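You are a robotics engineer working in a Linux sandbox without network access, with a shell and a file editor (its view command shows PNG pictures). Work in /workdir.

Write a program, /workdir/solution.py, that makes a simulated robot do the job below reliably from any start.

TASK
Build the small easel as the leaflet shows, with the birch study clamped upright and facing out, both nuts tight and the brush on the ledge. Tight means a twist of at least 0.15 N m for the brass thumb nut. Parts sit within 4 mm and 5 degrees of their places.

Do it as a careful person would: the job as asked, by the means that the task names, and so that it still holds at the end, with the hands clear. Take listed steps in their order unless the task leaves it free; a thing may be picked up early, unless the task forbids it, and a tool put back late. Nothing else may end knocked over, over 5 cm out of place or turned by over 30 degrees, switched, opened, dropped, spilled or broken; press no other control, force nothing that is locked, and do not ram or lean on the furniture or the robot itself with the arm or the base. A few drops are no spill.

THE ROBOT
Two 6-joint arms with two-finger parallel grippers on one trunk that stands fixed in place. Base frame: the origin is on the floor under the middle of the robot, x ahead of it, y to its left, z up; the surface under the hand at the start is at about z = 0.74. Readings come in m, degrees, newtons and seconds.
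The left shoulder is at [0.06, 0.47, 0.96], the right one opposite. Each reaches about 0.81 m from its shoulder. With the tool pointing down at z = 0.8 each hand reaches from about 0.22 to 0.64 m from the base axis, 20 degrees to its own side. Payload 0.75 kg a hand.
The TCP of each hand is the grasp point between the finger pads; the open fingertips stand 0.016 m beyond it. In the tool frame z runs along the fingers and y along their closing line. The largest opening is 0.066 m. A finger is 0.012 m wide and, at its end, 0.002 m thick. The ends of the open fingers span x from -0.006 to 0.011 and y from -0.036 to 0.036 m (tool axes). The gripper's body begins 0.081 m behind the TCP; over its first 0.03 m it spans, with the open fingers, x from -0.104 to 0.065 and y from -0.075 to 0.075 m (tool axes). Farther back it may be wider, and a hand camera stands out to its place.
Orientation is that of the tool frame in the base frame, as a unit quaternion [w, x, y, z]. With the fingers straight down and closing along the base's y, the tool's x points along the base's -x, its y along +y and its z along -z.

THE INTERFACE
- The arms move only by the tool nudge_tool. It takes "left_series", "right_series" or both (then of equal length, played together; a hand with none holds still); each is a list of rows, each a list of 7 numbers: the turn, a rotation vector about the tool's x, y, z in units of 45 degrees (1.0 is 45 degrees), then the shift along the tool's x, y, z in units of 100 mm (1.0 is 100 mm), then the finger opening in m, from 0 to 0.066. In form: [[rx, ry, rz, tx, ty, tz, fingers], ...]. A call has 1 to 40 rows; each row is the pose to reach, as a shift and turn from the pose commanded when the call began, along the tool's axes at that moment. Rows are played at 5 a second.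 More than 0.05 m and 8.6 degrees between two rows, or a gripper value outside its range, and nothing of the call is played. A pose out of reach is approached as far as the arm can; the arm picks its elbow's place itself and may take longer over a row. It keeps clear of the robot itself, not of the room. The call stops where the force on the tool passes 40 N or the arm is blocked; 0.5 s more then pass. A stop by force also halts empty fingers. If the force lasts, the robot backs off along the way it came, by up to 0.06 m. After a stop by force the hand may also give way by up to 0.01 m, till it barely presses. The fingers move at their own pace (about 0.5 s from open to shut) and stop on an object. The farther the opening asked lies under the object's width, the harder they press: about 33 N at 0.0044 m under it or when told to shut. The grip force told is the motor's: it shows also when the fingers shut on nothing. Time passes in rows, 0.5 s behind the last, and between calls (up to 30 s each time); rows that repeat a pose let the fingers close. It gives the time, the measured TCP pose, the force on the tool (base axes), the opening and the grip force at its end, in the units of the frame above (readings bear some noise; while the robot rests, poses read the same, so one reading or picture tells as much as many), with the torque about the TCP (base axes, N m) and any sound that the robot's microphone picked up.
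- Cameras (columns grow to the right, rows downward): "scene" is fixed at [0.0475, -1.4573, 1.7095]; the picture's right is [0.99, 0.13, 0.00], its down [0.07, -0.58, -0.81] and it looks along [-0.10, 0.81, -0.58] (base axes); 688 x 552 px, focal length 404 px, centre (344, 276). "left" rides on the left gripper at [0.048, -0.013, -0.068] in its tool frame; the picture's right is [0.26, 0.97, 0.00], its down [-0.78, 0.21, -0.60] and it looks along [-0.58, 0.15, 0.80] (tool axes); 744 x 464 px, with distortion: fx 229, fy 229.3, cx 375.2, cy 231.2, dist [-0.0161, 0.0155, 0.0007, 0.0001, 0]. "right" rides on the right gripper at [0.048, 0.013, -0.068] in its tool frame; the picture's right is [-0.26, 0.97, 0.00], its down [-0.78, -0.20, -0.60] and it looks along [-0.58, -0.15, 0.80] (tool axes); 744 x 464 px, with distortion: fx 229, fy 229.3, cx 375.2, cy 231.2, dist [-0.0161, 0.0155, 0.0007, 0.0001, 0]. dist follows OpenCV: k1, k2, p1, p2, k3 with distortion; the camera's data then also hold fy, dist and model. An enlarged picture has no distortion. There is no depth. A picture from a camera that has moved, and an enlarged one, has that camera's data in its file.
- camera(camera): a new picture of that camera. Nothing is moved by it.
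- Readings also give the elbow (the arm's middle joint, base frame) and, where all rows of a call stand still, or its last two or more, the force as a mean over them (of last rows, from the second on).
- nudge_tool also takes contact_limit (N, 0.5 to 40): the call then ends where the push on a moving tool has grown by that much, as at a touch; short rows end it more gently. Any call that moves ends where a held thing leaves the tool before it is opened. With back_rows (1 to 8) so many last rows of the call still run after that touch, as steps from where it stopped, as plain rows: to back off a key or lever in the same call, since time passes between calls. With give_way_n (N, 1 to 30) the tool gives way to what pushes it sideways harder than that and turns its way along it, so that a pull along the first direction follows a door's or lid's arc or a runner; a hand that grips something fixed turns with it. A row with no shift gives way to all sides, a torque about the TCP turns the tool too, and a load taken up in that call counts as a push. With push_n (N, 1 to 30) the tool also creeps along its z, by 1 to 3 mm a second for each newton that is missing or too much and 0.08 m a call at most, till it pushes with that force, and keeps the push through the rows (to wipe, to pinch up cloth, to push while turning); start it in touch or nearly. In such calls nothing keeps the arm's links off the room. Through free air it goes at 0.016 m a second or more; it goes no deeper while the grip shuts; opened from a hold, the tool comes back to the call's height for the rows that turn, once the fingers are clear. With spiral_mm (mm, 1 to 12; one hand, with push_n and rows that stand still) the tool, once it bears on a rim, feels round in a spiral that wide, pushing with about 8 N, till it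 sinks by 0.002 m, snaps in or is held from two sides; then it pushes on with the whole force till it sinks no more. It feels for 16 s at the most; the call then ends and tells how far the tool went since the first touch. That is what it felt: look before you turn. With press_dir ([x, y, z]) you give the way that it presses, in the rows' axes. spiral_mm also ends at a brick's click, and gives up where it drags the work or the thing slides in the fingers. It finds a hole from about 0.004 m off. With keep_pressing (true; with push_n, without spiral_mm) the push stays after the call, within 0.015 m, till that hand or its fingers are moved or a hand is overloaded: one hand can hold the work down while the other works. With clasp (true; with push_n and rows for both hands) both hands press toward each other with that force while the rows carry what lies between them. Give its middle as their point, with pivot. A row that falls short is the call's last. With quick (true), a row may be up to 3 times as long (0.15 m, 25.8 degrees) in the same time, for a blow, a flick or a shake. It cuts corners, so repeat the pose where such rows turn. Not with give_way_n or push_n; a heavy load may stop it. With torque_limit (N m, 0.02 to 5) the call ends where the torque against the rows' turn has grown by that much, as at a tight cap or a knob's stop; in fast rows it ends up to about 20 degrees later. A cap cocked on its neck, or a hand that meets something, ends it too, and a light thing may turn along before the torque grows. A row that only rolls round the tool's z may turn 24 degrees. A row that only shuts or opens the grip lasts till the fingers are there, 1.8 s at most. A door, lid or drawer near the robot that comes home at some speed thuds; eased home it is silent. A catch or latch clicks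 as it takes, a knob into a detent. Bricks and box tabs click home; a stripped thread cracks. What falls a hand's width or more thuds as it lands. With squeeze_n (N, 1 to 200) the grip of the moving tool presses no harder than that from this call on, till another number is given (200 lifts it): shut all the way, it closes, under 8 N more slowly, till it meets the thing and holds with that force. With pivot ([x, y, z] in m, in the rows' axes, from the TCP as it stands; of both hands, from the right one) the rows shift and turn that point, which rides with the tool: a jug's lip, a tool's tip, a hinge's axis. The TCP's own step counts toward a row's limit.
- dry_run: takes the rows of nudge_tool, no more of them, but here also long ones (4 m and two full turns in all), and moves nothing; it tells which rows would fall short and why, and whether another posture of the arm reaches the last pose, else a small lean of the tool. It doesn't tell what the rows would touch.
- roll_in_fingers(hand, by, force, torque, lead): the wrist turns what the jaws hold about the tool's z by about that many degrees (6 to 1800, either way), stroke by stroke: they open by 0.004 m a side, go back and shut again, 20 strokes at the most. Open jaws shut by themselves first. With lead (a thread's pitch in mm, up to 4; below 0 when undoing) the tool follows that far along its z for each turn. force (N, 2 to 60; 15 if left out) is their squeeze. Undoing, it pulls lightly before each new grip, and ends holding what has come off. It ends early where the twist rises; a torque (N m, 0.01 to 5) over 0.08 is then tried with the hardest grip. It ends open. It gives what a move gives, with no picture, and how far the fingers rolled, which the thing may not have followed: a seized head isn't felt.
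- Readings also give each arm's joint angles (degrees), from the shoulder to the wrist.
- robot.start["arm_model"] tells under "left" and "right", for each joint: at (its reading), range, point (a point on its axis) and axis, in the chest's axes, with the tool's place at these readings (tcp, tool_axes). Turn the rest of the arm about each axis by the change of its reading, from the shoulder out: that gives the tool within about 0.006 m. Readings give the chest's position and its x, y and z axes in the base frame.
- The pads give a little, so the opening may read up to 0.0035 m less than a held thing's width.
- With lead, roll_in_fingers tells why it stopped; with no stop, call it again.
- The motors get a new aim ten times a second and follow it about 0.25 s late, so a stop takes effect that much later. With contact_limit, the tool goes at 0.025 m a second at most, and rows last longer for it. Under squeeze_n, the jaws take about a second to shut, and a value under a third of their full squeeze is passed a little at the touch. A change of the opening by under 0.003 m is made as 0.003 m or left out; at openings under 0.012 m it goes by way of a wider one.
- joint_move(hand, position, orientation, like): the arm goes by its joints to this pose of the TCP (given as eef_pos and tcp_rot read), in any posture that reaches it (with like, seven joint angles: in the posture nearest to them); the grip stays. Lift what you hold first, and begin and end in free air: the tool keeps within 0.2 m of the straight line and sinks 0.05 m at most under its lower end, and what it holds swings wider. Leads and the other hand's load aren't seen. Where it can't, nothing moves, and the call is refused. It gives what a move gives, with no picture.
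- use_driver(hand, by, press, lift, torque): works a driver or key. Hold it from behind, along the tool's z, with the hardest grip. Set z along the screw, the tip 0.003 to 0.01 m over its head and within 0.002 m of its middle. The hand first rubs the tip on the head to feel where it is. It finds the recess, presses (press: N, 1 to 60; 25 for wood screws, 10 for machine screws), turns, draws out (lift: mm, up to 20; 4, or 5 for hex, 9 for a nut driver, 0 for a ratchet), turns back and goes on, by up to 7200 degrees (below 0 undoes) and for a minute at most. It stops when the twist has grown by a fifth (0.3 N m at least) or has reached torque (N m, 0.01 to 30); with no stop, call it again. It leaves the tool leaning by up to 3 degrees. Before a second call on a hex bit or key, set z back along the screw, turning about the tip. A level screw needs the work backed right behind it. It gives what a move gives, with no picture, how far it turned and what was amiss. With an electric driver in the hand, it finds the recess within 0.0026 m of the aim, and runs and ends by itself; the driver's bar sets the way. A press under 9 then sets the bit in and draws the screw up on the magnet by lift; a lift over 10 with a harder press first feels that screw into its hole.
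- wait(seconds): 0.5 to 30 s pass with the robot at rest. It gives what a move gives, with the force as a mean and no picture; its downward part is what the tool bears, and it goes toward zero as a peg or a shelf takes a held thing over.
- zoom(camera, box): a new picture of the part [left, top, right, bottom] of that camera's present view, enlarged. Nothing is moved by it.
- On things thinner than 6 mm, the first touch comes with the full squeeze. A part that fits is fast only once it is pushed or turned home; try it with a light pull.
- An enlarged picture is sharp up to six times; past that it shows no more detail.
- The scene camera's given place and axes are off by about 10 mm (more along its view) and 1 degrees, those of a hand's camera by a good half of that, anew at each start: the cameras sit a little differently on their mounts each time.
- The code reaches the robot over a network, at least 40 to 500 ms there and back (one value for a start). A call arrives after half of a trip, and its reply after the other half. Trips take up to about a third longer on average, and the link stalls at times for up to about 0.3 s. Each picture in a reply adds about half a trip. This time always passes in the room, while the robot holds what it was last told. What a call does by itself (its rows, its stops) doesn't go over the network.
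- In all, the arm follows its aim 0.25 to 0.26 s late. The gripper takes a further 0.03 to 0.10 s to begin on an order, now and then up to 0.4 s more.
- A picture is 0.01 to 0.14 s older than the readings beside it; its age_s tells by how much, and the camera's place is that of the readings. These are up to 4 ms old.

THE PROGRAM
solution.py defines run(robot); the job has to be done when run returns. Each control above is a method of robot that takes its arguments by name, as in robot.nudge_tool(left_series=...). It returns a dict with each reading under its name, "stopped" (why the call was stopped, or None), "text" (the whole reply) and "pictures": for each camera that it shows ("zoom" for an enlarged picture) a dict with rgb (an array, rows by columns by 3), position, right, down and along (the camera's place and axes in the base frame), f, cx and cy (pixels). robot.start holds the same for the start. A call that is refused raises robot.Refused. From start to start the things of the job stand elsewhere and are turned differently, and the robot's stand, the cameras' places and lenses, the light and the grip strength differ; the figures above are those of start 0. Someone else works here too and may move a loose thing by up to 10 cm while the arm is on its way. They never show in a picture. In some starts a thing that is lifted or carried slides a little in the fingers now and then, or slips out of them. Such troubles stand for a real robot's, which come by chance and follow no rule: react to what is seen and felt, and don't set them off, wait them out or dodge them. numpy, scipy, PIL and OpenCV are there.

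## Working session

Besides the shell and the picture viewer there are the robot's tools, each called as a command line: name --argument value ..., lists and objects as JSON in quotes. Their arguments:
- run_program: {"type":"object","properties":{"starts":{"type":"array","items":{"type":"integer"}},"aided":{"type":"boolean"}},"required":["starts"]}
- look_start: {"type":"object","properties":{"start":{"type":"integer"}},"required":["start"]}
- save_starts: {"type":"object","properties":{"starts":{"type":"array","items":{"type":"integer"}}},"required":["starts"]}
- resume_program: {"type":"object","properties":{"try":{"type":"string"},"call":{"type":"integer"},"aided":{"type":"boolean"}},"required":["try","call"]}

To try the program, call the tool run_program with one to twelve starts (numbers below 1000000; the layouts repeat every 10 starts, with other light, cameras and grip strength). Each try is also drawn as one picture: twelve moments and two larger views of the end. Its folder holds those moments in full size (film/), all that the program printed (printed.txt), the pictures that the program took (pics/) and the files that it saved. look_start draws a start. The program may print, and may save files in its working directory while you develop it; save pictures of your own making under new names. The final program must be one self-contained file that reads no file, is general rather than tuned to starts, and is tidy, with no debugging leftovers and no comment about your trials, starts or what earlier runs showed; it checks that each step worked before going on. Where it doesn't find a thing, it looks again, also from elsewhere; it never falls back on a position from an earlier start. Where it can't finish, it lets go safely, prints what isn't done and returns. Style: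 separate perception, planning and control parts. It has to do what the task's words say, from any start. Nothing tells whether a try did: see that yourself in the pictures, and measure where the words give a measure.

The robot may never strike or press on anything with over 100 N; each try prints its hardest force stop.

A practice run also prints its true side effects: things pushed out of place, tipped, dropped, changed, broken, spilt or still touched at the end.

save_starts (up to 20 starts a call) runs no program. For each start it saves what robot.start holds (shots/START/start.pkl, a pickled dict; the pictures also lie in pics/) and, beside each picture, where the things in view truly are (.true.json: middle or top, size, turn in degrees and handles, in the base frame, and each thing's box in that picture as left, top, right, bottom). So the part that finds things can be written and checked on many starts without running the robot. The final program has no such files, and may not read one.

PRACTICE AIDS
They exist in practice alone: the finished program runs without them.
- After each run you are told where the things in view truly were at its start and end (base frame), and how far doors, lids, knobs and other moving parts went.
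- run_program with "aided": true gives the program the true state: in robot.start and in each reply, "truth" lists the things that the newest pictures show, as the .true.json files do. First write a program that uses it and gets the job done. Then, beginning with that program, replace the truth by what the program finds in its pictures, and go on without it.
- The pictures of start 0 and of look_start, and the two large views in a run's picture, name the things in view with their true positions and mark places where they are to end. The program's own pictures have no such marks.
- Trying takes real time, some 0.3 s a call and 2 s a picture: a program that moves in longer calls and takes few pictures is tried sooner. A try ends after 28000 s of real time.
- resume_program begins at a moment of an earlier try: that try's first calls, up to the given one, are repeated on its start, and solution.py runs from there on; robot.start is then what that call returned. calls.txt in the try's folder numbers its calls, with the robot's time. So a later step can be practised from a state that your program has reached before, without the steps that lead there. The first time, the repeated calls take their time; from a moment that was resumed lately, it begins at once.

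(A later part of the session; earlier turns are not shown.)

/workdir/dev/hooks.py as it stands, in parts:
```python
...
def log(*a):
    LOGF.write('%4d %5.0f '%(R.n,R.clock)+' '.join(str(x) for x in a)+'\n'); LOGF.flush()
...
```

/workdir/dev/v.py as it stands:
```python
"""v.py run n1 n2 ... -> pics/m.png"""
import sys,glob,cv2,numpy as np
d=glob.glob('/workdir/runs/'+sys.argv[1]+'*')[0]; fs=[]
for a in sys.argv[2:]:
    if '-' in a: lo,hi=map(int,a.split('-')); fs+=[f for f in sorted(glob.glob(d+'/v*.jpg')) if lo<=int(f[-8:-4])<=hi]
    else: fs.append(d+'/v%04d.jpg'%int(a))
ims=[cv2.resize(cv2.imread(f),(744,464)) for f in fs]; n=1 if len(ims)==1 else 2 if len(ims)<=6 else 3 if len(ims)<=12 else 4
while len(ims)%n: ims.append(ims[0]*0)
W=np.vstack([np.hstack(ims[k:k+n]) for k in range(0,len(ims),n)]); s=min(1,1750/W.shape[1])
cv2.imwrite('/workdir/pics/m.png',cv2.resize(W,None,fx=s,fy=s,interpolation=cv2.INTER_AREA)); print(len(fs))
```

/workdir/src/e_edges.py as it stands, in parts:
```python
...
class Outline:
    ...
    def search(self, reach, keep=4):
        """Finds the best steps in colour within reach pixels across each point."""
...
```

```bash
cd /workdir && cat src/o_seating.py src/h_eyes.py
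```

```text
# ============================================================================
# CONTROL 3: seating a part on the easel, with the other hand's camera watching
# ============================================================================


class Seating:
    """One attempt to lower a held part onto its seat."""

    def __init__(self, handling, name, place):
        self.handling, self.tracker, self.planner, self.name = handling, handling.tracker, handling.planner, name
        self.side, self.fitting = self.tracker.parent[name], FITTINGS_OF[kind(name)]
        self.arm, self.seat = handling.arms[self.side], inv(self.tracker.place("base")) @ place
        self.tips = np.outer(self.fitting.tips, EY)
        self.guides, self.views = sorted({guide for gate in self.fitting.gates for guide in self.guides_at(gate)}), []

    def guides_at(self, height):
        return self.planner.posts(self.name, self.seat, height) or ["ledge" if self.tracker.parent.get("ledge") == "base" else "base"]

    def place(self, height):
        return self.planner.over_seat(self.name, self.seat, height)

    def tool(self, height):
        return self.place(height) @ inv(self.tracker.local[self.name])

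    def offsets(self):
        return self.planner.offsets(self.name, self.seat)

    def height(self):
        return self.offsets()[:, 2].mean()

    def astray(self):
        """How far the part is off its way down, and by how much it is turned."""
        return np.abs(self.offsets()[:, :2]).max(), apart(self.tracker.place(self.name), self.place(0))[1]

    def doubt(self):
        """How uncertain it is where the part is across its way down."""
        across, deviations = (inv(self.planner.easel()) @ self.tracker.place(self.name))[:2, :3], []
        slopes = [across @ np.c_[np.eye(3), -skew(point)] for point in (*self.tips, self.tips.mean(axis=0))]
        for guide in self.guides_at(self.height()):
            covariance = self.tracker.belief(guide, self.name)[1]
            deviations.append(min(np.linalg.eigvalsh(slope @ covariance @ slope.T)[-1] for slope in slopes) ** 0.5)
        return max(deviations)

    def new_view(self, height):
        """Brings the other hand's camera to a new view of the tips at about this height."""
        watcher, top = OTHER[self.side], self.fitting.top
        busy = [self.tool(level) for level in np.linspace(0, top, 2 + int(top / 0.04))] + [self.tool(0) @ shift(z=-STAND_OFF)]
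        near = 0.09 + 0.8 * np.ptp(self.fitting.tips)
        self.handling.watch(watcher, self.place(height)[:3, 3], [self.name] + self.guides, busy, distances=(near, 0.32), used=self.views)
        self.views.append(self.tracker.place(watcher + " camera")[:3, 3])

    def inspect(self, touched=(), wide=False):
        """Measures the part and what guides it with both cameras. Tells whether the part was seen."""
        eyes, names, touched = self.handling.eyes, self.guides + [self.name], set(touched)
        margin = np.array(list(itertools.product((-1, 1), repeat=3))) * (0.07 if wide else 0.04)
        around = (apply(self.tracker.place(self.name), self.tips)[:, None] + margin).reshape(-1, 3)
        seen = eyes.look(self.side, names, np.vstack([eyes.whole(self.name), around]), touched)
        seen |= eyes.look(OTHER[self.side], names, np.vstack([eyes.whole(self.name), around]) if wide else around, touched - seen)
        return self.name in seen

    def review(self, height):
        """Finds the part from a new view, as it may have slid in the fingers."""
        for _ in range(3):
            self.new_view(height)
            if self.inspect([self.name], wide=True):
                return
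        raise Trouble(f"the {self.name} is not seen in the fingers")

    def line_up(self, height):
        """Holds the part right over its way down."""
        for attempt in range(7):
            tips, leeway = apply(self.tracker.local[self.name], np.vstack([self.tips, 0.05 * EZ])), self.fitting.leeway * (1 + 0.1 * attempt)
            if self.arm.settle(self.tool(height), 0.35 * leeway, tips, self.planner.easel()[:3, 2]) > BLOCKED:
                raise Trouble(f"something holds the {self.name} back")
            if not self.inspect():
                self.review(height)
            elif self.doubt() > 0.45 * leeway:
                self.new_view(height)
            elif self.astray()[0] + 1.2 * self.doubt() < leeway and self.astray()[1] < 1.2 + 0.2 * attempt:
                return
        raise Trouble(f"the {self.name} cannot be lined up")

    def lower(self, height):
        """Lowers the part, which may rub. Tells whether it got there."""
        self.arm.line(self.tool(height), CREEP if self.height() - height < 0.03 else SLOW, free=False)
        self.inspect(["base", self.name, *self.guides])
        return self.height() < max(height, self.fitting.drop) + 0.0025

    def pass_gate(self, gate):
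        """Lines the part up over a hole or a post and lowers it past that; from the last one in stages down to its seat."""
        fitting = self.fitting
        levels = [gate - 0.008] if gate > 0.015 else []
        if gate == fitting.gates[-1]:
            levels += list(np.linspace(fitting.drop - 0.003, gate - 0.008, 1 + int(gate / 0.035), endpoint=False)[::-1])
        self.line_up(gate + fitting.drop + 0.005)
        return all(self.lower(level) or self.lower(level) for level in levels)

    def run(self):
        first = self.fitting.gates[0] + self.fitting.drop
        self.handling.make_way(self.side, [self.tool(0), self.tool(self.fitting.top), self.tool(0) @ shift(z=-STAND_OFF)])
        if self.planner.progress(self.name) == "loose":
            self.handling.travel(self.side, [self.planner.approach(self.name) @ self.tool(0)])
        self.review(first)
        for _ in range(3):
            if all(map(self.pass_gate, self.fitting.gates)):
                return
            self.arm.line(self.tool(first + 0.012), free=False)
            self.review(first)
        raise Trouble(f"the {self.name} does not go down")


# ============================================================================
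# PERCEPTION 4: looking through the hands' cameras
# ============================================================================

FAIR, GOOD, SUPPORTED = 0.55, 0.76, 0.16


class Eyes:
    """Takes pictures, and brings what they show into the tracker."""

    def __init__(self, robot, tracker):
        self.robot, self.tracker = robot, tracker
        self.lens = {side: Picture(robot.start["pictures"][side]) for side in SIDES}
        self.tint = {side: np.zeros(2) for side in SIDES}
        self.unsure = set()

    def picture(self, side, points=None):
        """A picture that is enlarged on some points of the room, or the whole view."""
        lens = self.lens[side]
        middle, half = lens.size / 2, lens.size / 2
        if points is not None:
            seen = apply(inv(self.tracker.place(side + " camera")), np.reshape(points, (-1, 3)))
            pixels = np.clip(lens.project(seen), 0, lens.size)
            low, high = pixels.min(axis=0) - 8, pixels.max(axis=0) + 8
            half = half * np.clip(((high - low) / lens.size).max(), 1 / 6, 1)
            middle = np.clip((low + high) / 2, half, lens.size - half)
        reply = self.robot.zoom(camera=side, box=[int(round(v)) for v in np.r_[middle - half, middle + half]])
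        return Picture(reply["pictures"]["zoom"], self.tint[side])

    def bodies(self, side, without=()):
        """All that can hide a part from a camera: shapes and their poses in the camera's axes."""
        tracker, bodies = self.tracker, []
        for name in tracker.parts():
            if name not in without:
                bodies.append((shape_of(name), tracker.place(name)))
        for arm in (side, OTHER[side]):
            bodies.append((finger_shadows(round(1000 * tracker.opening[arm])), tracker.place(arm)))
        frames = tracker.linkage(OTHER[side]).frames(tracker.angles(OTHER[side]))
        bodies += [(HANDS[OTHER[side]], frames[6]), (LINKS[1], frames[1]), (LINKS[2], frames[2])]
        back = inv(tracker.place(side + " camera"))
        return [(shape, back @ place) for shape, place in bodies]

    def shadows(self, side, name):
        return [solid for shape, place in self.bodies(side, (name,)) for solid in shape.solids_at(place, 0.0003)]

    def calibrate(self, side):
        """Learns how the camera is mounted from the ends of its own fingers."""
        tracker, camera = self.tracker, side + " camera"
        tips = finger_tips(tracker.opening[side])
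        picture = self.picture(side, apply(tracker.place(side), tips.corners * [1.5, 1.25, 1]))
        fit = fit_shape(picture, tips, *tracker.belief(camera, side))
        if fit and fit.quality > GOOD:
            tracker.take(camera, side, fit)
            return True
        return False

    def balance(self, side, picture):
        """Takes the board's colour as grey from now on."""
        grid = np.stack(np.meshgrid(*(np.linspace(-0.9, 0.9, 30) * half for half in BOARD_HALF), [0]), axis=-1).reshape(-1, 3)
        points = apply(self.tracker.belief(side + " camera", "board")[0], grid)
        points = points[(points[:, 2] > 0.05) & picture.contains(picture.project(points), 2)]
        points = points[~hidden(points, self.shadows(side, "board"))]
        if len(points) > 100:
            self.tint[side] = picture.tint = picture.tint + np.median(picture.hues(picture.sample(picture.project(points)[None])[0]), axis=1)

    def fit(self, side, picture, name, slack, move=np.eye(4)):
        prior, covariance = self.tracker.belief(side + " camera", name)
        return fit_shape(picture, shape_of(name), prior @ move, covariance + slack, self.shadows(side, name))

    def slips(self, name):
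        """Long ways that a held part may have slid between the fingers or swung round them, in its own axes. The least come first."""
        pinch, shape = inv(self.tracker.local[name]) @ shift(*PINCH), shape_of(name)
        slides = 0.015 * np.array(list(itertools.product(range(-4, 5), repeat=3)))
        lengths, inside = np.linalg.norm(slides, axis=1), np.all(np.abs(pinch[:3, 3] - slides - shape.centre) < shape.size / 2 + 0.004, axis=1)
        moves = [(length / 0.015, shift(*slide)) for slide, length in zip(slides[inside], lengths[inside])
                 if 0 < length < 0.064 and abs(slide @ pinch[:3, 1]) < 0.3 * length]
        moves += [(abs(steps) - 0.1, pinch @ ry(18 * steps) @ inv(pinch)) for steps in range(-4, 5) if steps]
        return [move for _, move in sorted(moves, key=lambda entry: entry[0])]

    def slacks(self, name):
        """How far a part may have got from where it was: left alone, after a touch, and after a slip or a push."""
        shape, tracker = shape_of(name), self.tracker
        parent = tracker.parent[name]
        if parent in SIDES:
            carry = adjoint(inv(tracker.local[name]) @ shift(*PINCH))
            widths = (0.1, 0.1), ((1.2, 0.2, 1.2), (0.6, 2, 0.6)), ((5, 1, 5), (4, 9, 3))
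            return [carry @ spread(*width) @ carry.T for width in widths]
        if parent == "base" and kind(name) in ("upright", "mast"):
            carry = adjoint(shift(z=0.02))
            return [carry @ spread(*width) @ carry.T for width in ((0.02, 0.02), (0.3, 0.3), ((0.3, 0.3, 3), 2))]
        if parent == "base":
            widths = (0.02, 0.02), (0.3, 0.3), (3, 3)
        elif name in ("base", "board"):
            widths = (0, 0), ((0.5, 0.5, 0), (0, 0, 0.2)), ((7, 7, 0), (0, 0, 4))
        else:
            widths = (0.02, 0.02), ((1.5, 1.5, 0.1), (0.1, 0.1, 1)), ((8, 8, 3), (5, 5, 8))
        return [shape.spread(*width, inv(tracker.place(name))) for width in widths]

    def doubt(self, name):
        """A lying post may have been pushed along its length. No picture confirms it from now on, till one has shown an end of it."""
        if kind(name) in ("upright", "mast") and self.tracker.parent.get(name) == "room" and abs(self.tracker.place(name)[2, 2]) < 0.5:
            self.unsure.add(name)

    def measure(self, side, picture, name, touched=False):
        """Refines a part's pose, and tells whether the picture confirmed it. None where too little of the part is in view.
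        A poor fit widens the search, but not on a mere glimpse of the base, whose edges are easily taken for those of the ledge.
        The hand that holds the study sees it edge on: that may refine its pose, but cannot tell whether it has slid."""
        def worth(fit):
            return fit.quality - 0.35 * (touched and name != "base" and fit.support < SUPPORTED)

        slacks, edge_on = self.slacks(name), name == "study" and self.tracker.parent[name] == side
        best, used = None if edge_on and touched else self.fit(side, picture, name, slacks[touched]), slacks[touched]
        if best is None or best.count < 12:
            return None
        count, tries = best.count, []
        if worth(best) < (GOOD if touched else FAIR) and (name != "base" or count > 110) and not edge_on:
            tries.append((np.eye(4), 0 if touched else FAIR + 0.1, False))
        if touched and self.tracker.parent[name] in SIDES:
            tries += [(move, GOOD, True) for move in self.slips(name)]
        for move, least, slipped in tries:
            if not slipped or worth(best) < FAIR + 0.05:
                wide = self.fit(side, picture, name, slacks[2], move)
                if wide and worth(wide) > max(worth(best) + 0.1, least) and wide.count > 0.6 * count:
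                    best, used = wide, slacks[2] * (25 if slipped else 1)
        sound = worth(best) > FAIR
        if sound:
            self.tracker.loosen(name, used)
            self.tracker.take(side + " camera", name, best)
            if np.linalg.inv(best.information + np.linalg.inv(shape_of(name).spread(10, 3)))[2, 2] < 0.007 ** 2:
                self.unsure.discard(name)
        return sound and not edge_on and name not in self.unsure

    def look(self, side, names, points, touched=()):
        """Measures the base and the named parts in a new picture of some points. Gives the parts that it showed."""
        picture = self.picture(side, points)
        names = [name for name in dict.fromkeys(["base", *names]) if self.tracker.knows(name)]
        return {name for name in names if self.measure(side, picture, name, name in touched)}

    def whole(self, name, grow=0.008):
        """Points of the room that enclose a part."""
        shape = shape_of(name)
        corners = shape.corners.reshape(-1, 3)
        return apply(self.tracker.place(name), corners + np.sign(corners - shape.centre) * grow)

    def rest(self, name):
        """Tells the tracker that a part lies flat, where it seems to and is well on the board or, for the brush, on its rests."""
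        tracker = self.tracker
        place = tracker.place(name)
        flat, middle = flat_near(name, place), middle_of(name, place)
        bearer, reach = np.eye(4), BOARD_HALF - min(0.03, shape_of(name).size.max() / 2)
        if name == "brush":
            bearer, reach, flat[2, 3] = RESTS, (0.008, 0.03), BOARD_TOP + REST_HEIGHT
        inside = name in ("base", "board") or np.all(np.abs(apply(inv(tracker.place("board") @ bearer), middle)[:2]) < reach)
        rise, tilt = middle[2] - middle_of(name, flat)[2], 12 if kind(name) == "nut" else 6
        if inside and (name == "base" or apart(flat, place)[1] < tilt and -0.015 < rise < 0.005):
            axes = pose(inv(flat), shape_of(name).centre)
            tracker.assume("room", name, flat, spread((200, 200, 0.25), (0.12, 0.12, 200)), axes)

    def shown(self, side, covered, points):
        """Which points (camera axes) are in the camera's whole view, and not at a covered pixel."""
        pixels = self.lens[side].project(points)
        inside = self.lens[side].contains(pixels, 12) & (points[..., 2] > 0.02)
        columns, rows = np.moveaxis(pixels * inside[..., None], -1, 0).astype(int)
        return inside & ~covered[rows, columns]

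    def identify(self, side, name, guesses, least):
        """Enlarges the spot of some guesses (poses in the room) and enters the one that fits, if any does. A fit must fix the part
        every way, lengthwise too. An upturned nut gets some credit, as its hub stands out little against its disc."""
        tracker, shape, camera = self.tracker, shape_of(name), side + " camera"
        reach = np.array(list(itertools.product((-0.014, 0.014), repeat=3)))
        picture = self.picture(side, apply(guesses[0], shape.corners).reshape(-1, 1, 3) + reach)
        back, others, nut = inv(tracker.place(camera)), self.shadows(side, name), kind(name) == "nut"
        doubt = shape.spread(8 if name == "base" else 3.5, 3 if shape.size.max() > 0.1 else 8)
        enough = FAIR + (0.07 if nut else 0.17)

        def merit(fit):
            return fit.quality + 0.07 * (nut and (tracker.place(camera) @ fit.place)[2, 2] < -0.9)

        def best_of(places):
            fits = [fit_shape(picture, shape, back @ place, doubt, others) for place in places]
            whole = [fit for fit in fits if fit and fit.count > (least - 0.25) * len(Outline(picture, shape, fit.place))]
            return max((fit for fit in whole if fit.support > 0.1), key=merit, default=None)

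        if nut:
            guesses = guesses + [laid(name, way, *middle_of(name, guesses[0])[:2]) for way in WAYS_TO_LIE["nut"][:2]]
        fit = best_of(guesses)
        if nut and not (fit and fit.quality > enough):
            fit = best_of(guesses + leaning_nuts(guesses[0]))
        if not (fit and merit(fit) > enough):
            return False
        tracker.add(name, "room", tracker.place(camera) @ fit.place, shape.spread(40, 10))
        tracker.take(camera, name, fit)
        self.unsure.discard(name)
        self.rest(name)
        return True

    def search(self, side, picture, name, covered, thorough):
        """Looks for a part anywhere in the whole view: lying in its usual way or, if thorough, in any.
        Gives the poses at which it may lie but does not show well enough."""
        tracker, camera, hints = self.tracker, self.tracker.place(side + " camera"), []
        solids = [solid for part in tracker.parts() if part not in ("board", name) and tracker.parent[part] != name
                  for solid in shape_of(part).solids_at(tracker.belief(side + " camera", part)[0])]
        if tracker.knows("board") and name not in STANDS:
            solids += FITTINGS.solids_at(tracker.belief(side + " camera", "board")[0])
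        zone = zone_over(tracker.place("board"), 0.12 if thorough else 0.03) if tracker.knows("board") else zone_over(IN_FRONT, 0.1)
        explained = covered | silhouette(picture, solids)
        guesses = candidates(picture, camera, name, explained, 4 if thorough else 1, zone)
        if name in STANDS:
            guesses = [tracker.place("board") @ stand for stand in STANDS[name]] + (guesses if thorough or name != "study" else [])
        if name in tracker.lost:
            guesses = guesses[:8] + [tracker.lost[name]] + guesses[8:]
        least = 0.6 if name == "base" else 0.75 if thorough else 0.9
        for _ in range(4 if thorough else 3 if name in tracker.lost else 2):
            near = [np.linalg.norm(middle_of(name, guess)[:2] - middle_of(name, guesses[0])[:2]) < 0.04 for guess in guesses]
            if guesses and self.shown(side, covered, apply(inv(camera) @ guesses[0], shape_of(name).point)).mean() < least:
                hints.append(guesses[0])
            elif guesses and self.identify(side, name, list(itertools.compress(guesses, near))[:8], least):
                return []
            guesses = [guess for guess, tried in zip(guesses, near) if not tried]
        return hints[:1]

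    def covered(self, side, own=False):
        """The pixels of the whole view that the robot covers, or only the camera's own hand."""
        bodies = self.bodies(side, self.tracker.parts())[:1 if own else None]
        return silhouette(self.lens[side], [solid for shape, place in bodies for solid in shape.solids_at(place)])

    def survey(self, side, wanted, thorough=False):
        """Measures all known parts in the whole view and searches it for the wanted ones.
        Gives points of the room that deserve a better look."""
        tracker, picture, hints = self.tracker, self.picture(side), []
        covered = self.covered(side)[:picture.size[1], :picture.size[0]]
        if not tracker.knows("base"):
            hints = [apply(place, SHAPES["base"].point) for place in self.search(side, picture, "base", covered, False)]
        if not tracker.knows("base"):
            return hints
        if not tracker.knows("board"):
            tracker.add("board", "room", tracker.place("base") @ BOARD_FROM_BASE, spread((12, 12, 0.05), (0.02, 0.02, 2)))
        self.balance(side, picture)
        for name in ["base", "board"] + [name for name in tracker.children("room") if name not in ("base", "board")]:
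            self.measure(side, picture, name)
        for name in wanted:
            if not tracker.knows(name):
                hints += [apply(place, shape_of(name).point) for place in self.search(side, picture, name, covered, thorough)]
        return hints
```

```bash
cd /workdir && python dev/v.py 043_start157 843 850 855 885 && grep -n "brush" src/*.py | cut -c1-220
```

```text
4
src/a_geometry.py:1:"""Builds the small easel, clamps the study in it, tightens both nuts and lays the brush on the ledge.
src/c_parts.py:10:STANDS = {"study": [HOLDER], "brush": [RESTS @ shift(z=REST_HEIGHT) @ rz(yaw) for yaw in (0, 180)]}
src/c_parts.py:64:def brush_shape():
src/c_parts.py:76:    """Adds the study's holder and the brush's rests, which stand on the board."""
src/c_parts.py:92:    "mast": post_shape("dark wood", 250, 5, 3).done(), "clamp": clamp_shape(), "rail": rail_shape(), "nut": nut_shape(), "brush": brush_shape(),
src/c_parts.py:95:LOOSE_PARTS = ("study", "ledge", "mast", "upright 1", "upright 2", "rail", "clamp", "brush", "nut 1", "nut 2")
src/c_parts.py:97:    "base": [np.eye(4)], "brush": [np.eye(4)], "rail": [np.eye(4), ry(90)], "nut": [np.eye(4), rx(180), rx(90)],
src/g_finder.py:54:        coloured = shape.corners[:-1] if part == "brush" else shape.corners
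src/g_finder.py:68:        raised = 0.006 * (part == "brush")
src/h_eyes.py:146:        """Tells the tracker that a part lies flat, where it seems to and is well on the board or, for the brush, on its rests."""
src/h_eyes.py:151:        if name == "brush":
src/j_grasps.py:19:    "brush": Fitting([shift(-0.0305, 0, 0.0189)], [0.008], BOTH_POSTS, 0.002, 0.016, 0.049, [ry(a) for a in range(0, 360, 10)], 0.01),
src/k_planner.py:77:        """The way from a seat, for each unit of height. The brush comes in at a slant, as it rolls off the lower finger."""
src/k_planner.py:78:        return self.easel()[:3, :3] @ (EZ - 0.4 * EX * (name == "brush"))
src/p_job.py:246:        yield functools.partial(self.fit, "brush")
src/p_job.py:254:        missing = [name for name in (*FRAME, "brush") if not self.fitted(name)] + [name for name in NUTS if name not in self.tight]
```

View /workdir/pics/m.png

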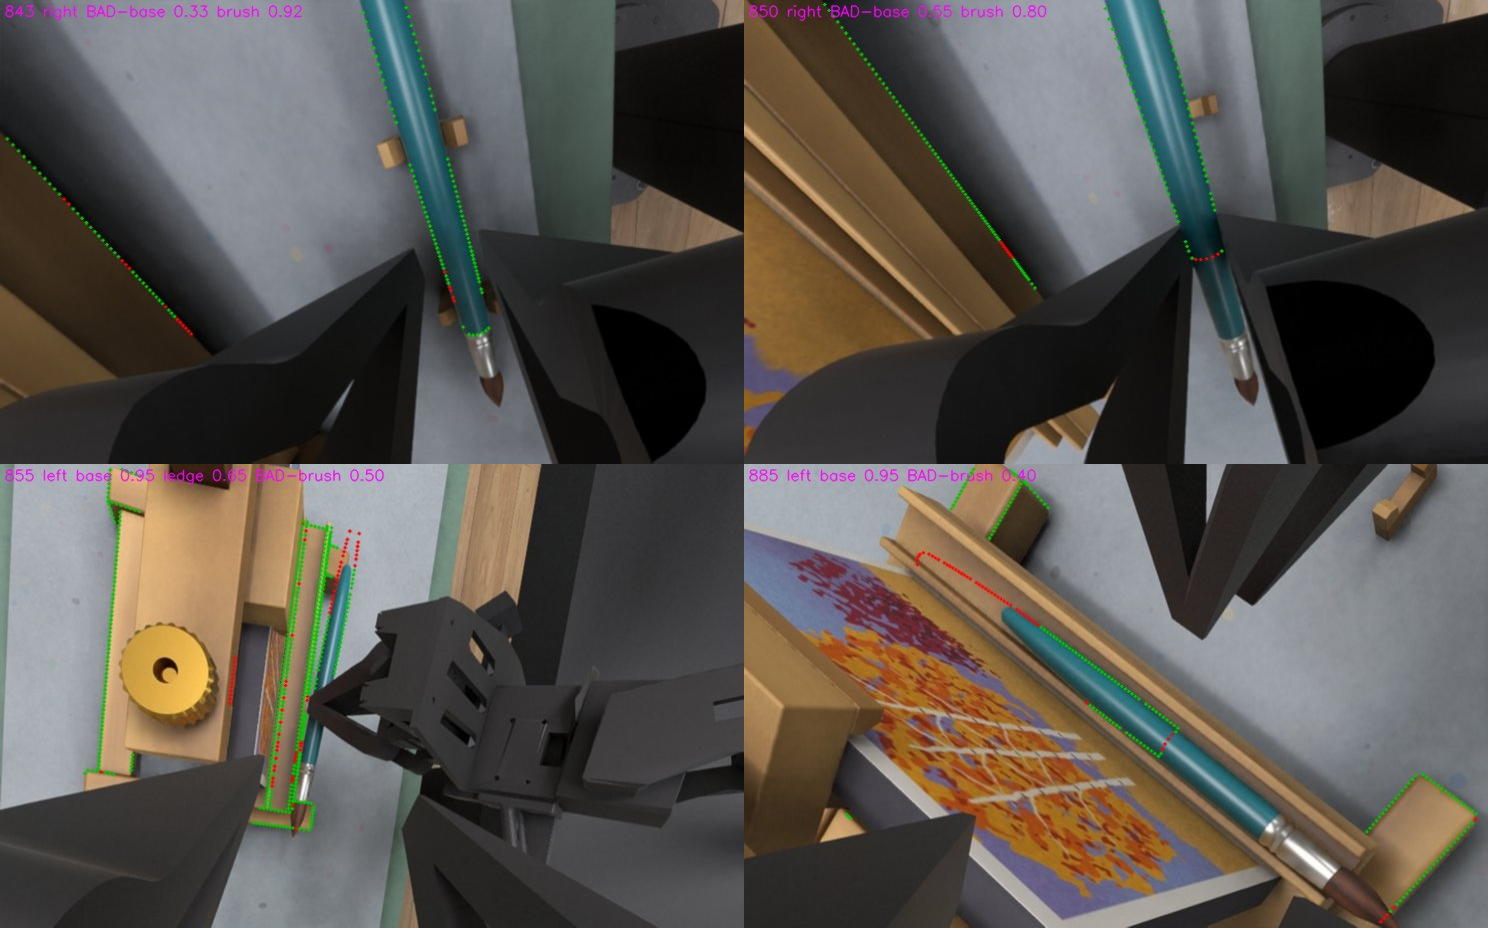

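```bash
cd /workdir && sed -n 1,135p src/c_parts.py && cat src/e_edges.py
```

```text
LEAN = 10.9
SOCKETS = shift(-0.0253, 0, 0.0427) @ ry(LEAN)
SOCKET_DEPTH, POST_GAP, NUT_WIDTH = 0.030, 0.070, 0.0242
BOARD_HALF = np.array([0.175, 0.370])
TABLE_TOP, BOARD_THICKNESS = 0.740, 0.011
BOARD_TOP = TABLE_TOP + BOARD_THICKNESS
IN_FRONT = shift(0.49, 0, BOARD_TOP)
BOARD_FROM_BASE, HOLDER, RESTS = shift(-0.017), shift(0.135, -0.255), shift(-0.145)
REST_HEIGHT = 0.014
STANDS = {"study": [HOLDER], "brush": [RESTS @ shift(z=REST_HEIGHT) @ rz(yaw) for yaw in (0, 180)]}
POSTS_ACROSS = (-70, 0, 70)


def base_shape():
    shape = Shape("wood")
    for y in (107, -107):
        shape.box(span(92.3), span(12, y), (3, 29), radius=1.3, ends=(False, True)).box(span(80), span(4, y), (0, 3), edges=False)
    shape.box(span(17), span(95), (-35, 0), frame=SOCKETS).box((61, 84.5), span(96), (6.8, 24.8), ends=(False, True))
    for y in POSTS_ACROSS:
        shape.rim(rectangle(0, y, 8.35, 9.4), 0, 1, SOCKETS)
    return shape.done()


def post_shape(material, length, chamfer, inset):
    sections = [(0, inset), (chamfer, 0), (length - 5, 0), (length, 3)]
    return Shape(material).loft([(z, *span(8 - less), *span(9 - less)) for z, less in sections])


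def ledge_shape():
    shape = Shape("wood").box((-42.8, 15.1), span(105), (0, 13.5))
    for x in ((-42.8, -39.6), (-24.9, -21.9)):
        shape.box(x, span(105), (11.5, 20.5), ends=(False, True))
    for y in POSTS_ACROSS:
        shape.rim(rectangle(0, y, 8.8, 9.8), 13.5, 1).rim(rectangle(0, y, 8.8, 9.8), 0, -1)
    return shape.done()


def study_shape():
    picture = rectangle(0, 0, 56.15, 83.6)
    return Shape("any").box(span(6), span(90), (0, 125)).rim(picture, 0, 1, shift(-0.006, 0, 0.0625) @ ry(-90)).done()


def clamp_shape():
    shape = Shape("wood").box(span(28), span(25), (0, 18.6))
    for frame in (np.eye(4), rz(180)):
        shape.loft([(-6.4, 26, 28, -25, 25), (2, 19.5, 28, -25, 25)], frame, ends=(True, False))
    return shape.rim(rectangle(0, 0, 8.55, 9.6), 18.6, 1).rim(rectangle(0, 0, 8.55, 9.6), 0, -1).done()


def rail_shape():
    shape = Shape("wood").box(span(15), span(90), (0, 14))
    for z, up in ((14, 1), (0, -1)):
        shape.rim(rectangle(0, 0, 8.8, 9.8), z, up).rim(circle(4.5, 16, 70), z, up).rim(circle(4.5, 16, -70), z, up)
    return shape.done()


def nut_shape():
    shape = Shape("brass", 0.8).rod([(5.9, 12.65), (15.4, 12.65)], slack=0.3).rod([(0, 7.6), (6.8, 7.6)])
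    shape.rod([(15, 10), (16, 10)], edges=False)
    shape.rim(circle(11.55, 32), 16, 1, hole=False, bevel=1).rim(circle(12.4, 32), 5.9, -1, hole=False, slack=0.55)
    return shape.rim(circle(3.35, 12), 16, 1, bevel=2).rim(circle(7.55, 20), 0, -1, hole=False).rim(circle(3.35, 12), 0, -1, bevel=2).done()


def brush_shape():
    """Only the painted handle has edges: its sides, the ball at its butt, and the ring where the paint ends."""
    along, handle = rx(-90), [(-82, 2.9), (-76, 3.5), (-60, 4.55), (-40, 5.3), (20, 5.3), (37, 5.1)]
    shape = Shape("teal").rod(handle, along, slack=0.25).rod([(37.7, 5.3), (60, 5.3), (85, 4.5)], along, edges=False)
    for roll, side in itertools.product(range(0, 180, 30), (1, -1)):
        shape.line(ry(roll), (-1, -82.2, 0), (1, -82.2, 0), EX, EY, 2.9, side, 0.4)
    for roll in range(0, 360, 20):
        shape.line(ry(roll), (-1, 37, 5.1), (1, 37, 5.1), EZ, unit(0.1 * EY - EZ), slack=0.5)
    return shape.rod([(-85, 1), (-82, 1)], along, edges=False).done()


def with_fittings(shape):
    """Adds the study's holder and the brush's rests, which stand on the board."""
    for side in (1, -1):
        for x in ((7, 21), (-21, -7)):
            shape.box(x, span(8, 60 * side), (0, 28), frame=HOLDER, edges=False)
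        shape.box(span(13), span(4.5, 28.5 * side), (0, 17), frame=RESTS, edges=False)
    return shape.done()


def board_shape():
    return with_fittings(Shape("board", 4).box(*(span(1000 * half) for half in BOARD_HALF), (-1000 * BOARD_THICKNESS, 0)))


FITTINGS = with_fittings(Shape("wood"))
SHAPES = {
    "board": board_shape(), "base": base_shape(), "ledge": ledge_shape(), "study": study_shape(),
    "upright": post_shape("wood", 205, 3.1, 1.8).rod([(205, 2.7), (230.5, 2.7)]).rim(circle(2.2, 8), 231, 1, hole=False, slack=0.3).done(),
    "mast": post_shape("dark wood", 250, 5, 3).done(), "clamp": clamp_shape(), "rail": rail_shape(), "nut": nut_shape(), "brush": brush_shape(),
}
FRAME, NUTS = ("upright 1", "upright 2", "ledge", "mast", "study", "clamp", "rail"), ("nut 1", "nut 2")
LOOSE_PARTS = ("study", "ledge", "mast", "upright 1", "upright 2", "rail", "clamp", "brush", "nut 1", "nut 2")
WAYS_TO_LIE = {
    "base": [np.eye(4)], "brush": [np.eye(4)], "rail": [np.eye(4), ry(90)], "nut": [np.eye(4), rx(180), rx(90)],
    "upright": [ry(90), ry(90) @ rz(90)], "mast": [ry(90), ry(90) @ rz(90)], "study": [np.eye(4), ry(90), ry(-90)],
    "ledge": [np.eye(4), rx(180), ry(90), ry(-90)], "clamp": [np.eye(4), rx(180), rx(90), ry(90)],
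}


def kind(name):
    """'upright 2' is of the kind 'upright'."""
    return name.split()[0]


def shape_of(name):
    return SHAPES[kind(name)]


def laid(name, rotation, x=0.0, y=0.0):
    """The pose of a part that lies on the board, turned so and with its middle at x, y."""
    shape = shape_of(name)
    heights = (shape.point if kind(name) == "nut" else shape.corners) @ rotation[2, :3]
    middle = rotation[:3, :3] @ shape.centre
    return pose(rotation, (x - middle[0], y - middle[1], BOARD_TOP - heights.min()))


def middle_of(name, place):
    return apply(place, shape_of(name).centre)


SIDES = ("left", "right")
OTHER = {"left": "right", "right": "left"}
SHOULDERS = {"left": shift(0.06, 0.47, 0), "right": shift(0.06, -0.47, 0)}
MOUNTS = {"left": pose(turn([-31.2, -23.96, 72.41]), [0.0485, -0.0125, -0.0668]),
          "right": pose(turn([-25.71, -33.35, 100.82]), [0.0473, 0.0116, -0.0684])}
FINGER = [(-81, -21, 21, 6, 22), (-58, -27, 28, 6, 23), (-40, -23, 21, 5.5, 24), (-22, -15.4, 15.9, 3.8, 18.7), (16, -1.35, 8.55, -0.13, 1.5)]
FULLY_OPEN = 0.066
PINCH = np.array([0.003, 0, 0.014])


def finger_section(z, opening, sign, more=0.0):
    x0, x1, y0, y1 = (np.interp(z, [row[0] for row in FINGER], [row[k] for row in FINGER]) for k in range(1, 5))
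# ============================================================================
# PERCEPTION 1: fitting a shape's edges to a picture
# ============================================================================


def ramp(value, low, high):
    return np.clip((value - low) / (high - low), 0.0, 1.0)


class Picture:
    """An undistorted picture with its pinhole model."""

    def __init__(self, data, tint=(0.0, 0.0)):
        self.f, self.centre = float(data["f"]), np.array([data["cx"], data["cy"]], float) - 0.5
        self.rgb = cv2.GaussianBlur(np.ascontiguousarray(data["rgb"], np.float32), (0, 0), 0.7)
        self.size = np.array(self.rgb.shape[1::-1])
        self.tint = np.array(tint, float)
        self.black = 0.25 * float(np.percentile(self.rgb[::4, ::4].max(axis=2), 90))

    def project(self, points):
        return points[..., :2] / np.maximum(points[..., 2:], 1e-4) * self.f + self.centre

    def contains(self, pixels, margin=0):
        return np.all((pixels >= margin) & (pixels <= self.size - 1 - margin), axis=-1)

    def sample(self, pixels):
        """Colours at a two-dimensional array of pixels."""
        return cv2.remap(self.rgb, pixels.astype(np.float32), None, cv2.INTER_LINEAR, borderMode=cv2.BORDER_REPLICATE)

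    def hues(self, colours):
        """Warmth and greenness, both zero for the work board's grey."""
        red, green, blue = np.moveaxis(np.log(colours + 6.0), -1, 0)
        return red - blue - self.tint[0], green - (red + blue) / 2 - self.tint[1]

    def looks_like(self, material, colours):
        """How well colours suit a material, from 0 to 1."""
        warmth, greenness = self.hues(colours)
        lit = ramp(colours.max(axis=-1), 0.6 * self.black, 1.3 * self.black)
        if material == "wood":
            return ramp(warmth, 0.18, 0.36)
        if material == "dark wood":
            return ramp(warmth, 0.1, 0.24)
        if material == "brass":
            glare = np.clip(4.5 * self.black, 180, 215)
            return np.maximum(ramp(warmth, 0.2, 0.4), ramp(colours[..., 0], glare, glare + 20))
        if material == "teal":
            return ramp(-warmth, 0.2, 0.45) * ramp(greenness, 0.03, 0.15)
        if material == "board":
            return ramp(-np.abs(warmth), -0.25, -0.13) * ramp(-np.abs(greenness), -0.12, -0.07) * lit
        if material == "finger":
            return ramp(-colours.max(axis=-1), -2.4 * self.black, -1.4 * self.black) * ramp(-np.abs(warmth), -0.6, -0.4)
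        if material == "robot":
            return (1 - lit) * ramp(-warmth, -0.45, -0.3)
        return np.ones_like(warmth)


def hidden(points, solids):
    """Which points (camera axes) lie behind one of the convex solids (planes, camera axes)."""
    result = np.zeros(len(points), bool)
    for planes, centre, radius in solids:
        along = np.clip(points @ centre / np.einsum("ij,ij->i", points, points), 0, 1)
        near = np.flatnonzero(~result & (np.linalg.norm(points * along[:, None] - centre, axis=1) < radius))
        if len(near):
            rate = points[near] @ planes[:, :3].T
            rate[np.abs(rate) < 1e-9] = 1e-9
            reach = planes[:, 3] / rate
            enter = np.where(rate < 0, reach, 0.0).max(axis=1)
            leave = np.where(rate > 0, reach, 1.0).min(axis=1)
            result[near] = enter < leave
    return result


class Outline:
    """The edge points of a shape that a picture should show, at one pose of the shape."""

    def __init__(self, picture, shape, place, others=(), spacing=4.0):
        self.picture, self.shape = picture, shape
        eye = inv(place)[:3, 3]
        local, outward, against_air, seen = shape.contour(eye)
        points = apply(place, local)
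        pixels = picture.project(points)
        ahead = picture.project(points + shape.direction @ place[:3, :3].T * 1e-4) - pixels
        pace = np.linalg.norm(ahead, axis=1) * shape.pitch / 1e-4
        stride = np.maximum(1, np.round(spacing / np.maximum(pace, 0.05))).astype(int)
        seen &= (points[:, 2] > 0.012) & picture.contains(pixels, 4) & (shape.rank % stride == stride // 2)
        index = np.flatnonzero(seen)
        index = index[~hidden(points[index], list(others) + shape.solids_at(place))]
        self.index, self.pixels, self.points = index, pixels[index], points[index]
        self.against_air, self.edge = against_air[index], shape.edge[index]
        self.tangent = unit(ahead[index])
        normal = self.tangent[:, ::-1] * [1, -1]
        out = picture.project(self.points + outward[index] @ place[:3, :3].T * 1e-4) - self.pixels
        self.normal = normal * np.where(np.einsum("ij,ij->i", normal, out) < 0, -1, 1)[:, None]
        depth = self.points[:, 2:]
        slope = np.c_[self.normal, -np.einsum("ij,ij->i", self.normal, self.points[:, :2] / depth)]
        slope = (slope * picture.f / depth) @ place[:3, :3]
        self.jacobian = np.c_[slope, np.cross(local[index], slope)]
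        self.scale = picture.f / depth[:, 0]

    def __len__(self):
        return len(self.index)

    def search(self, reach, keep=4):
        """Finds the best steps in colour within reach pixels across each point."""
        picture, offsets = self.picture, np.arange(-reach - 4, reach + 5)
        line = self.pixels[:, None] + offsets[None, :, None] * self.normal[:, None]
        colours = sum(picture.sample(line + s * self.tangent[:, None]) for s in (-1.5, 0, 1.5)) / 3
        change = colours[:, 2:] - colours[:, :-2]
        grey = change.mean(axis=2)
        size = np.sqrt(grey ** 2 + 1.5 * ((change - grey[..., None]) ** 2).sum(axis=2))
        before, here, after = size[:, 2:-4], size[:, 3:-3], size[:, 4:-2]
        inner = (colours[:, 1:-7] + colours[:, 2:-6]) / 2
        outer = (colours[:, 6:-2] + colours[:, 7:-1]) / 2
        contrast = here / (colours[:, 4:-4].mean(axis=2) + 30)
        score = ramp(contrast, 0.02, 0.09) * (0.75 + 0.25 * ramp(contrast, 0.09, 0.3))
        score *= (here >= before) & (here > after) & picture.contains(line[:, 4:-4], 2)
        material = self.shape.material
        inside, outside = picture.looks_like(material, inner), picture.looks_like(material, outer)
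        if material == "finger":
            score *= inside * ramp(outer.mean(axis=2) / (inner.mean(axis=2) + 3), 1.15, 1.6)
        elif material != "any":
            beyond = 0.1 if material == "board" else 0.55
            score *= inside * np.where(self.against_air[:, None], 1 - (1 - beyond) * outside, 0.4 + 0.6 * outside)
        if material not in ("finger", "any", "teal"):
            score *= 1 - 0.7 * picture.looks_like("robot", outer)
        fine = 0.5 * (before - after) / np.minimum(before - 2 * here + after, -1e-6)
        best = np.argsort(-score, axis=1)[:, :keep]
        self.offset = np.take_along_axis(offsets[4:-4] + np.clip(fine, -0.5, 0.5), best, axis=1)
        self.score = np.take_along_axis(score, best, axis=1)
        return self

    def match(self, twist, tolerance):
        """For each point the nearest step's offset, and how well it agrees."""
        miss = self.offset - (self.jacobian @ twist)[:, None]
        width = np.hypot(tolerance, self.scale * self.shape.slack[self.index])[:, None]
        agree = self.score * np.exp(-0.5 * (miss / width) ** 2)
        best = agree.argmax(axis=1)[:, None]
        return np.take_along_axis(self.offset, best, axis=1)[:, 0], np.take_along_axis(agree, best, axis=1)[:, 0]

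    def weights(self, agree):
        """Inverse variances; the points of one edge share its error."""
        count = np.bincount(self.edge, agree)[self.edge]
        shared = 0.25 ** 2 + (self.scale * self.shape.slack[self.index]) ** 2
        return agree / (0.5 ** 2 + count * shared)

    def guesses(self, root, reach, rng):
        """Twists that explain the steps well, drawn from the covariance root @ root.T."""
        basis, grid = self.jacobian @ root, np.arange(-reach, reach + 1)
        rows = np.arange(len(self))[:: max(1, len(self) // 160)]
        basis, miss = basis[rows], self.offset[rows, :, None] - grid
        width = max(1.5, reach / 8)
        trials = rng.normal(size=(2500, 6)) * 1.2
        trials[0] = 0
        curvature = basis.T @ basis / len(rows)
        while True:
            table = (self.score[rows, :, None] * np.exp(-0.5 * (miss / width) ** 2)).max(axis=1)
            table[:, [0, -1]] = 0
            at = np.clip(np.rint(trials @ basis.T), -reach, reach).astype(int) + reach
            value = table[np.arange(len(rows)), at].mean(axis=1) - 0.004 * (trials ** 2).sum(axis=1)
            order = np.argsort(-value)[:300]
            moves, leaders = trials[order] @ basis.T, []
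            free = np.ones(len(order), bool)
            while free.any() and len(leaders) < 12:
                first = np.flatnonzero(free)[0]
                leaders.append(trials[order[first]])
                free &= np.sqrt(((moves - moves[first]) ** 2).mean(axis=1)) > 1.5 * width
            if width <= 1.5:
                return [root @ leader for leader in leaders[:3]]
            step = np.linalg.cholesky(np.linalg.inv(np.eye(6) * 2 + curvature * 4 / width ** 2))
            noise = rng.normal(size=(len(leaders), 150, 6)) @ step.T
            noise[:, 0] = 0
            trials = (np.array(leaders)[:, None] + noise).reshape(-1, 6)
            width = max(1.5, width * 0.65)


class Fit:
    """A shape's pose in a camera's axes, as the edges and a prior guess give it. quality is the share of the edges
    that were found, and support that share for the way of moving that they confirm least."""

    def __init__(self, picture, shape, prior, covariance, others, start, tolerances):
        self.place, self.quality, self.support, self.count, self.value = start, 0.0, 0.0, 0, -1.0
        stiffness = np.linalg.inv(covariance)
        for tolerance in tolerances:
            self.outline = outline = Outline(picture, shape, self.place, others)
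            self.count = len(outline)
            if self.count < 6:
                return
            outline.search(int(3 + 2 * tolerance))
            back, twist = to_twist(inv(self.place) @ prior), np.zeros(6)
            for _ in range(4):
                offset, agree = outline.match(twist, tolerance)
                weighted = outline.jacobian.T * outline.weights(agree)
                self.information, pull = weighted @ outline.jacobian, weighted @ offset
                twist = np.linalg.solve(self.information + stiffness, pull + stiffness @ back)
            self.place = self.place @ from_twist(twist)
            self.pull = pull - self.information @ twist
        self.agree = np.minimum(1.25 * outline.match(twist, 1.0)[1], 1)
        self.quality = float(np.average(self.agree, weights=np.bincount(outline.edge)[outline.edge] ** -0.4))
        self.value = self.quality - 0.003 * float((twist - back) @ stiffness @ (twist - back))
        weighted, floor = outline.jacobian.T * outline.weights(np.ones(self.count)), np.linalg.inv(shape.spread(1.5, 2))
        borne = (weighted * self.agree) @ outline.jacobian
        self.support = float(np.linalg.eigvals(np.linalg.solve(weighted @ outline.jacobian + floor, borne + floor)).real.min())


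def fit_shape(picture, shape, prior, covariance, others=()):
    """The best Fit near the prior pose, or None where too little of the shape is in view."""
    outline = Outline(picture, shape, prior, others)
    if len(outline) < 8:
        return None
    covariance = covariance + spread(0.02, 0.005)
    root = np.linalg.cholesky(covariance)
    doubt = float(np.percentile(np.linalg.norm(outline.jacobian @ root, axis=1), 80))
    if doubt < 1.2:
        fits = [Fit(picture, shape, prior, covariance, others, prior, (1.8, 0.9))]
    else:
        reach = int(min(3 * doubt + 4, 70))
        twists = outline.search(reach, keep=6).guesses(root, reach, np.random.default_rng(0))
        steps = (4.0, 2.5, 1.5, 0.9) if doubt > 5 else (2.5, 1.5, 0.9)
        fits = [Fit(picture, shape, prior, covariance, others, prior @ from_twist(t), steps) for t in twists]
    best = max(fits, key=lambda fit: fit.value * min(1.0, fit.count / (0.7 * len(outline))))
    return best if best.count >= 6 else None
```

```bash
cd /workdir && cat dev/env.py; cat dev/t68.py; ls runs/043_start157/ck08*; sed -n 1,30p src/j_grasps.py
```

```text
import pickle,time,json,sys,glob,os
for f in sorted(glob.glob('/workdir/src/*.py')): exec(compile(open(f).read(),f,'exec'))
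exec(open('/workdir/dev/tools.py').read())
exec(open('/workdir/dev/env.py').read()); import re,random
old=Picture.looks_like
def new(self,material,colours):
    if material!='brass': return old(self,material,colours)
    warmth,_=self.hues(colours); g=np.clip(4.5*self.black,180,215)
    return np.maximum(ramp(warmth,.2,.4),ramp(colours[...,0],g,g+20))
views=[]
for d in sorted(glob.glob('runs/041_start*')):
    for l in open(d+'/log.txt'):
        m=re.search(r'see (\d+) .*?(BAD-)?(nut \d) ([\d.]+)/(\d+)',l)
        if m and int(m.group(5))>40: views.append((d[5:],int(m.group(1)),m.group(3),bool(m.group(2))))
random.seed(0); bad=[v for v in views if v[3]]; good=random.sample([v for v in views if not v[3]],220); print(len(views),len(bad))
res=[]
for run,n,name,b in bad+good:
    side,pic,T=loadview(run,n)
    if not T.knows(name): continue
    E=offline_eyes(T,pic); q=[]
    for f in (old,new):
        Picture.looks_like=f; r=E.fit(side,pic,name,E.slacks(name)[1]); q.append(r)
    if q[0] and q[1]: res.append((q[1].quality-q[0].quality,q[0].quality,run,n,b,1e3*apart(q[0].place,q[1].place)[0],pic.black*4))
res.sort()
for r in res[:8]+res[-14:]: print('%.2f %.2f %s %d %s %.2fmm %.0f'%r)
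print('mean',np.mean([r[0] for r in res]),'bad',sorted(round(r[1],2) for r in res if r[4]))
runs/043_start157/ck0836.pkl
runs/043_start157/ck0838.pkl
runs/043_start157/ck0850.pkl
runs/043_start157/ck0891.pkl
# ============================================================================
# PLANNING 2: where each part goes, and the ways to hold it
# ============================================================================

# seats: poses in the sockets' axes. gates: the heights over its seat at which the part meets a hole or a post.
# tips: where along its y it does so. leeway: how far off they may be. drop: the height at which it is let go.
# top: the height at which it is brought in. alike: moves from the seat that will do as well. mass: in kilograms.
Fitting = collections.namedtuple("Fitting", "seats gates tips leeway drop top alike mass")
HALF_TURNS, BOTH_POSTS = [np.eye(4), rz(180)], (POST_GAP, -POST_GAP)
ALONG_GROOVE = [shift(y=y) for y in (0, -0.04, -0.05, -0.06, -0.07)]
FITTINGS_OF = {
    "upright": Fitting([shift(0, y, -SOCKET_DEPTH) for y in BOTH_POSTS], [SOCKET_DEPTH], [0], 0.002, 0, 0.055, HALF_TURNS, 0.04),
    "ledge": Fitting([np.eye(4)], [0.201, 0.175], BOTH_POSTS, 0.0028, 0, 0.226, [np.eye(4)], 0.11),
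    "mast": Fitting([shift(z=-SOCKET_DEPTH)], [SOCKET_DEPTH + 0.0135], [0], 0.0028, 0, 0.0685, HALF_TURNS, 0.05),
    "study": Fitting([shift(-0.0148, 0, 0.0135)], [0.007], (0.06, -0.02), 0.0016, 0, 0.032, ALONG_GROOVE, 0.16),
    "clamp": Fitting([shift(z=0.1385)], [0.0815], [0], 0.0028, 0, 0.1065, HALF_TURNS, 0.035),
    "rail": Fitting([shift(z=0.175)], [0.045, 0.026], BOTH_POSTS, 0.0018, 0, 0.07, HALF_TURNS, 0.045),
    "nut": Fitting([shift(0, y, 0.189) for y in BOTH_POSTS], [0.005], [0], 0.0014, 0.007, 0.03, [rz(a) for a in range(0, 360, 15)], 0.05),
    "brush": Fitting([shift(-0.0305, 0, 0.0189)], [0.008], BOTH_POSTS, 0.002, 0.016, 0.049, [ry(a) for a in range(0, 360, 10)], 0.01),
}
STAND_OFF, LIFT = 0.05, 0.055
NUT_PINCH = PINCH * [0.5, 1, 1]


def opening_for(width):
    return np.minimum(width + np.where(width < 0.011, 0.008, 0.013), FULLY_OPEN)


class Grasps:
    """Poses of the tool in a part's axes, the part's width between the fingers, and a cost for each."""
```

```bash
cd /workdir && cat > dev/t69.py <<'EOF'
import glob,re
for d in sorted(glob.glob('runs/04[13]_start*')+glob.glob('runs/039_start*')):
    on=False; out=[]; holder=None
    for l in open(d+'/log.txt'):
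        if 'STEP 17' in l: on=True
        if 'STEP 18' in l: on=False
        if not on: continue
        m=re.search(r'grip (\w+) +0.0 ->',l)
        if m: holder=m.group(1); out.append('G')
        if '> let_go' in l: holder=None; out.append('L')
        m=re.search(r'see \d+ (\w+) .*?(BAD-)?brush ([\d.]+)/(\d+)(/s[\d.]+)?',l)
        if m and holder: out.append(('o' if m.group(1)==holder else 'W')+('!' if m.group(2) else '')+m.group(3)[2:]+(m.group(5) or '').replace('/s0',''))
    print(d[5:],' '.join(out)[:230])
EOF
python dev/t69.py
```

```text
039_start100 G o89 o95 W68 o95 W!58 o96 W!52 o94 W!53 L
039_start101 G o88 o96 W95 o91 W93 o90 W88 L
039_start102 G o81 o84 W74 o86 W78 o88 W79 o87 W78 L
039_start103 G o82 o92 W65 o92 W60 o86 W61 L
039_start104 G o84 o99 W77 o95 W67 o93 W75 L
039_start105 G o89 o98 W88.24 o97 W89 o97 W83 L
039_start106 
039_start107 G o87 o95 W82 o92 W70 o90 W!47.16 L
039_start108 G o90 o98 W85 o97 W74 o97 W76 L
039_start109 G o80 o92 W90 o62 W80 o87 W71 L
039_start115 G o82 o88 W87 o84 W71 o73 W72 L
039_start116 G o80 o84 W55.21 o88 W64 o81 W55 L
041_start120 G o85 o89 W81 o89 W60 o85 W!41.12 L
041_start121 G o82 o89 W91 o87 W72 o78 W68 L
041_start122 G o83 o87 W59 o86 W57 o75 W60 L
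041_start123 G o83 o90 W79 o88 W62 o84 W!42.13 L
041_start124 G o86 o98 W86 o96 W80 o89 W71.08 L
041_start125 G o89 o92 W93 o94 W82 o90 W79 L
041_start126 G o00 o99 W!42 o64 W71 o88 W65 o99 W!44 L
041_start127 G o86 o93 W87 o94 W86 o91 W76 L
041_start128 G o83 o84 W68 o87 W63 o87 W59 L
041_start129 G o88 o92 W90 o92 W90 o91 W85 L
041_start132 G o84 o91 W79 o92 W84 o91 W69 L
041_start136 G o83 o90 W89 o88 W86 o87 W80.11 L
043_start140 G o89 o97 W83 o96 W82 o93 W81 L
043_start141 G o92 o92 W73 o91 W60 o91 W!50 L
043_start142 G o87 o98 W74 o95 W68 o96 W67 o95 W56 L
043_start143 G o83 o92 W69 o88 W!58 o88 W!45.04 L
043_start144 G o69 o87 W90 o78 W86 o88 W63 L
043_start145 
043_start146 
043_start147 G o83.21 o91 W79 o89 W77 o89 W76 o85.20 W72 L
043_start148 G o82 o95 W81 o76 W81 o77 W!57.11 o91 W84 o78 W84 o91 W!52 L
043_start149 G o86 o92 W92 o89 W85 o91 W68 L
043_start151 G o94 o95 W82 o78 W83 o94 W85 L
043_start157 G o80.21 o86 W!50.12 o87 W!38.02 o87 W!46 o86 W!21.01 o84 W99 o82 W!49.02 o72 W!52.06 L
```

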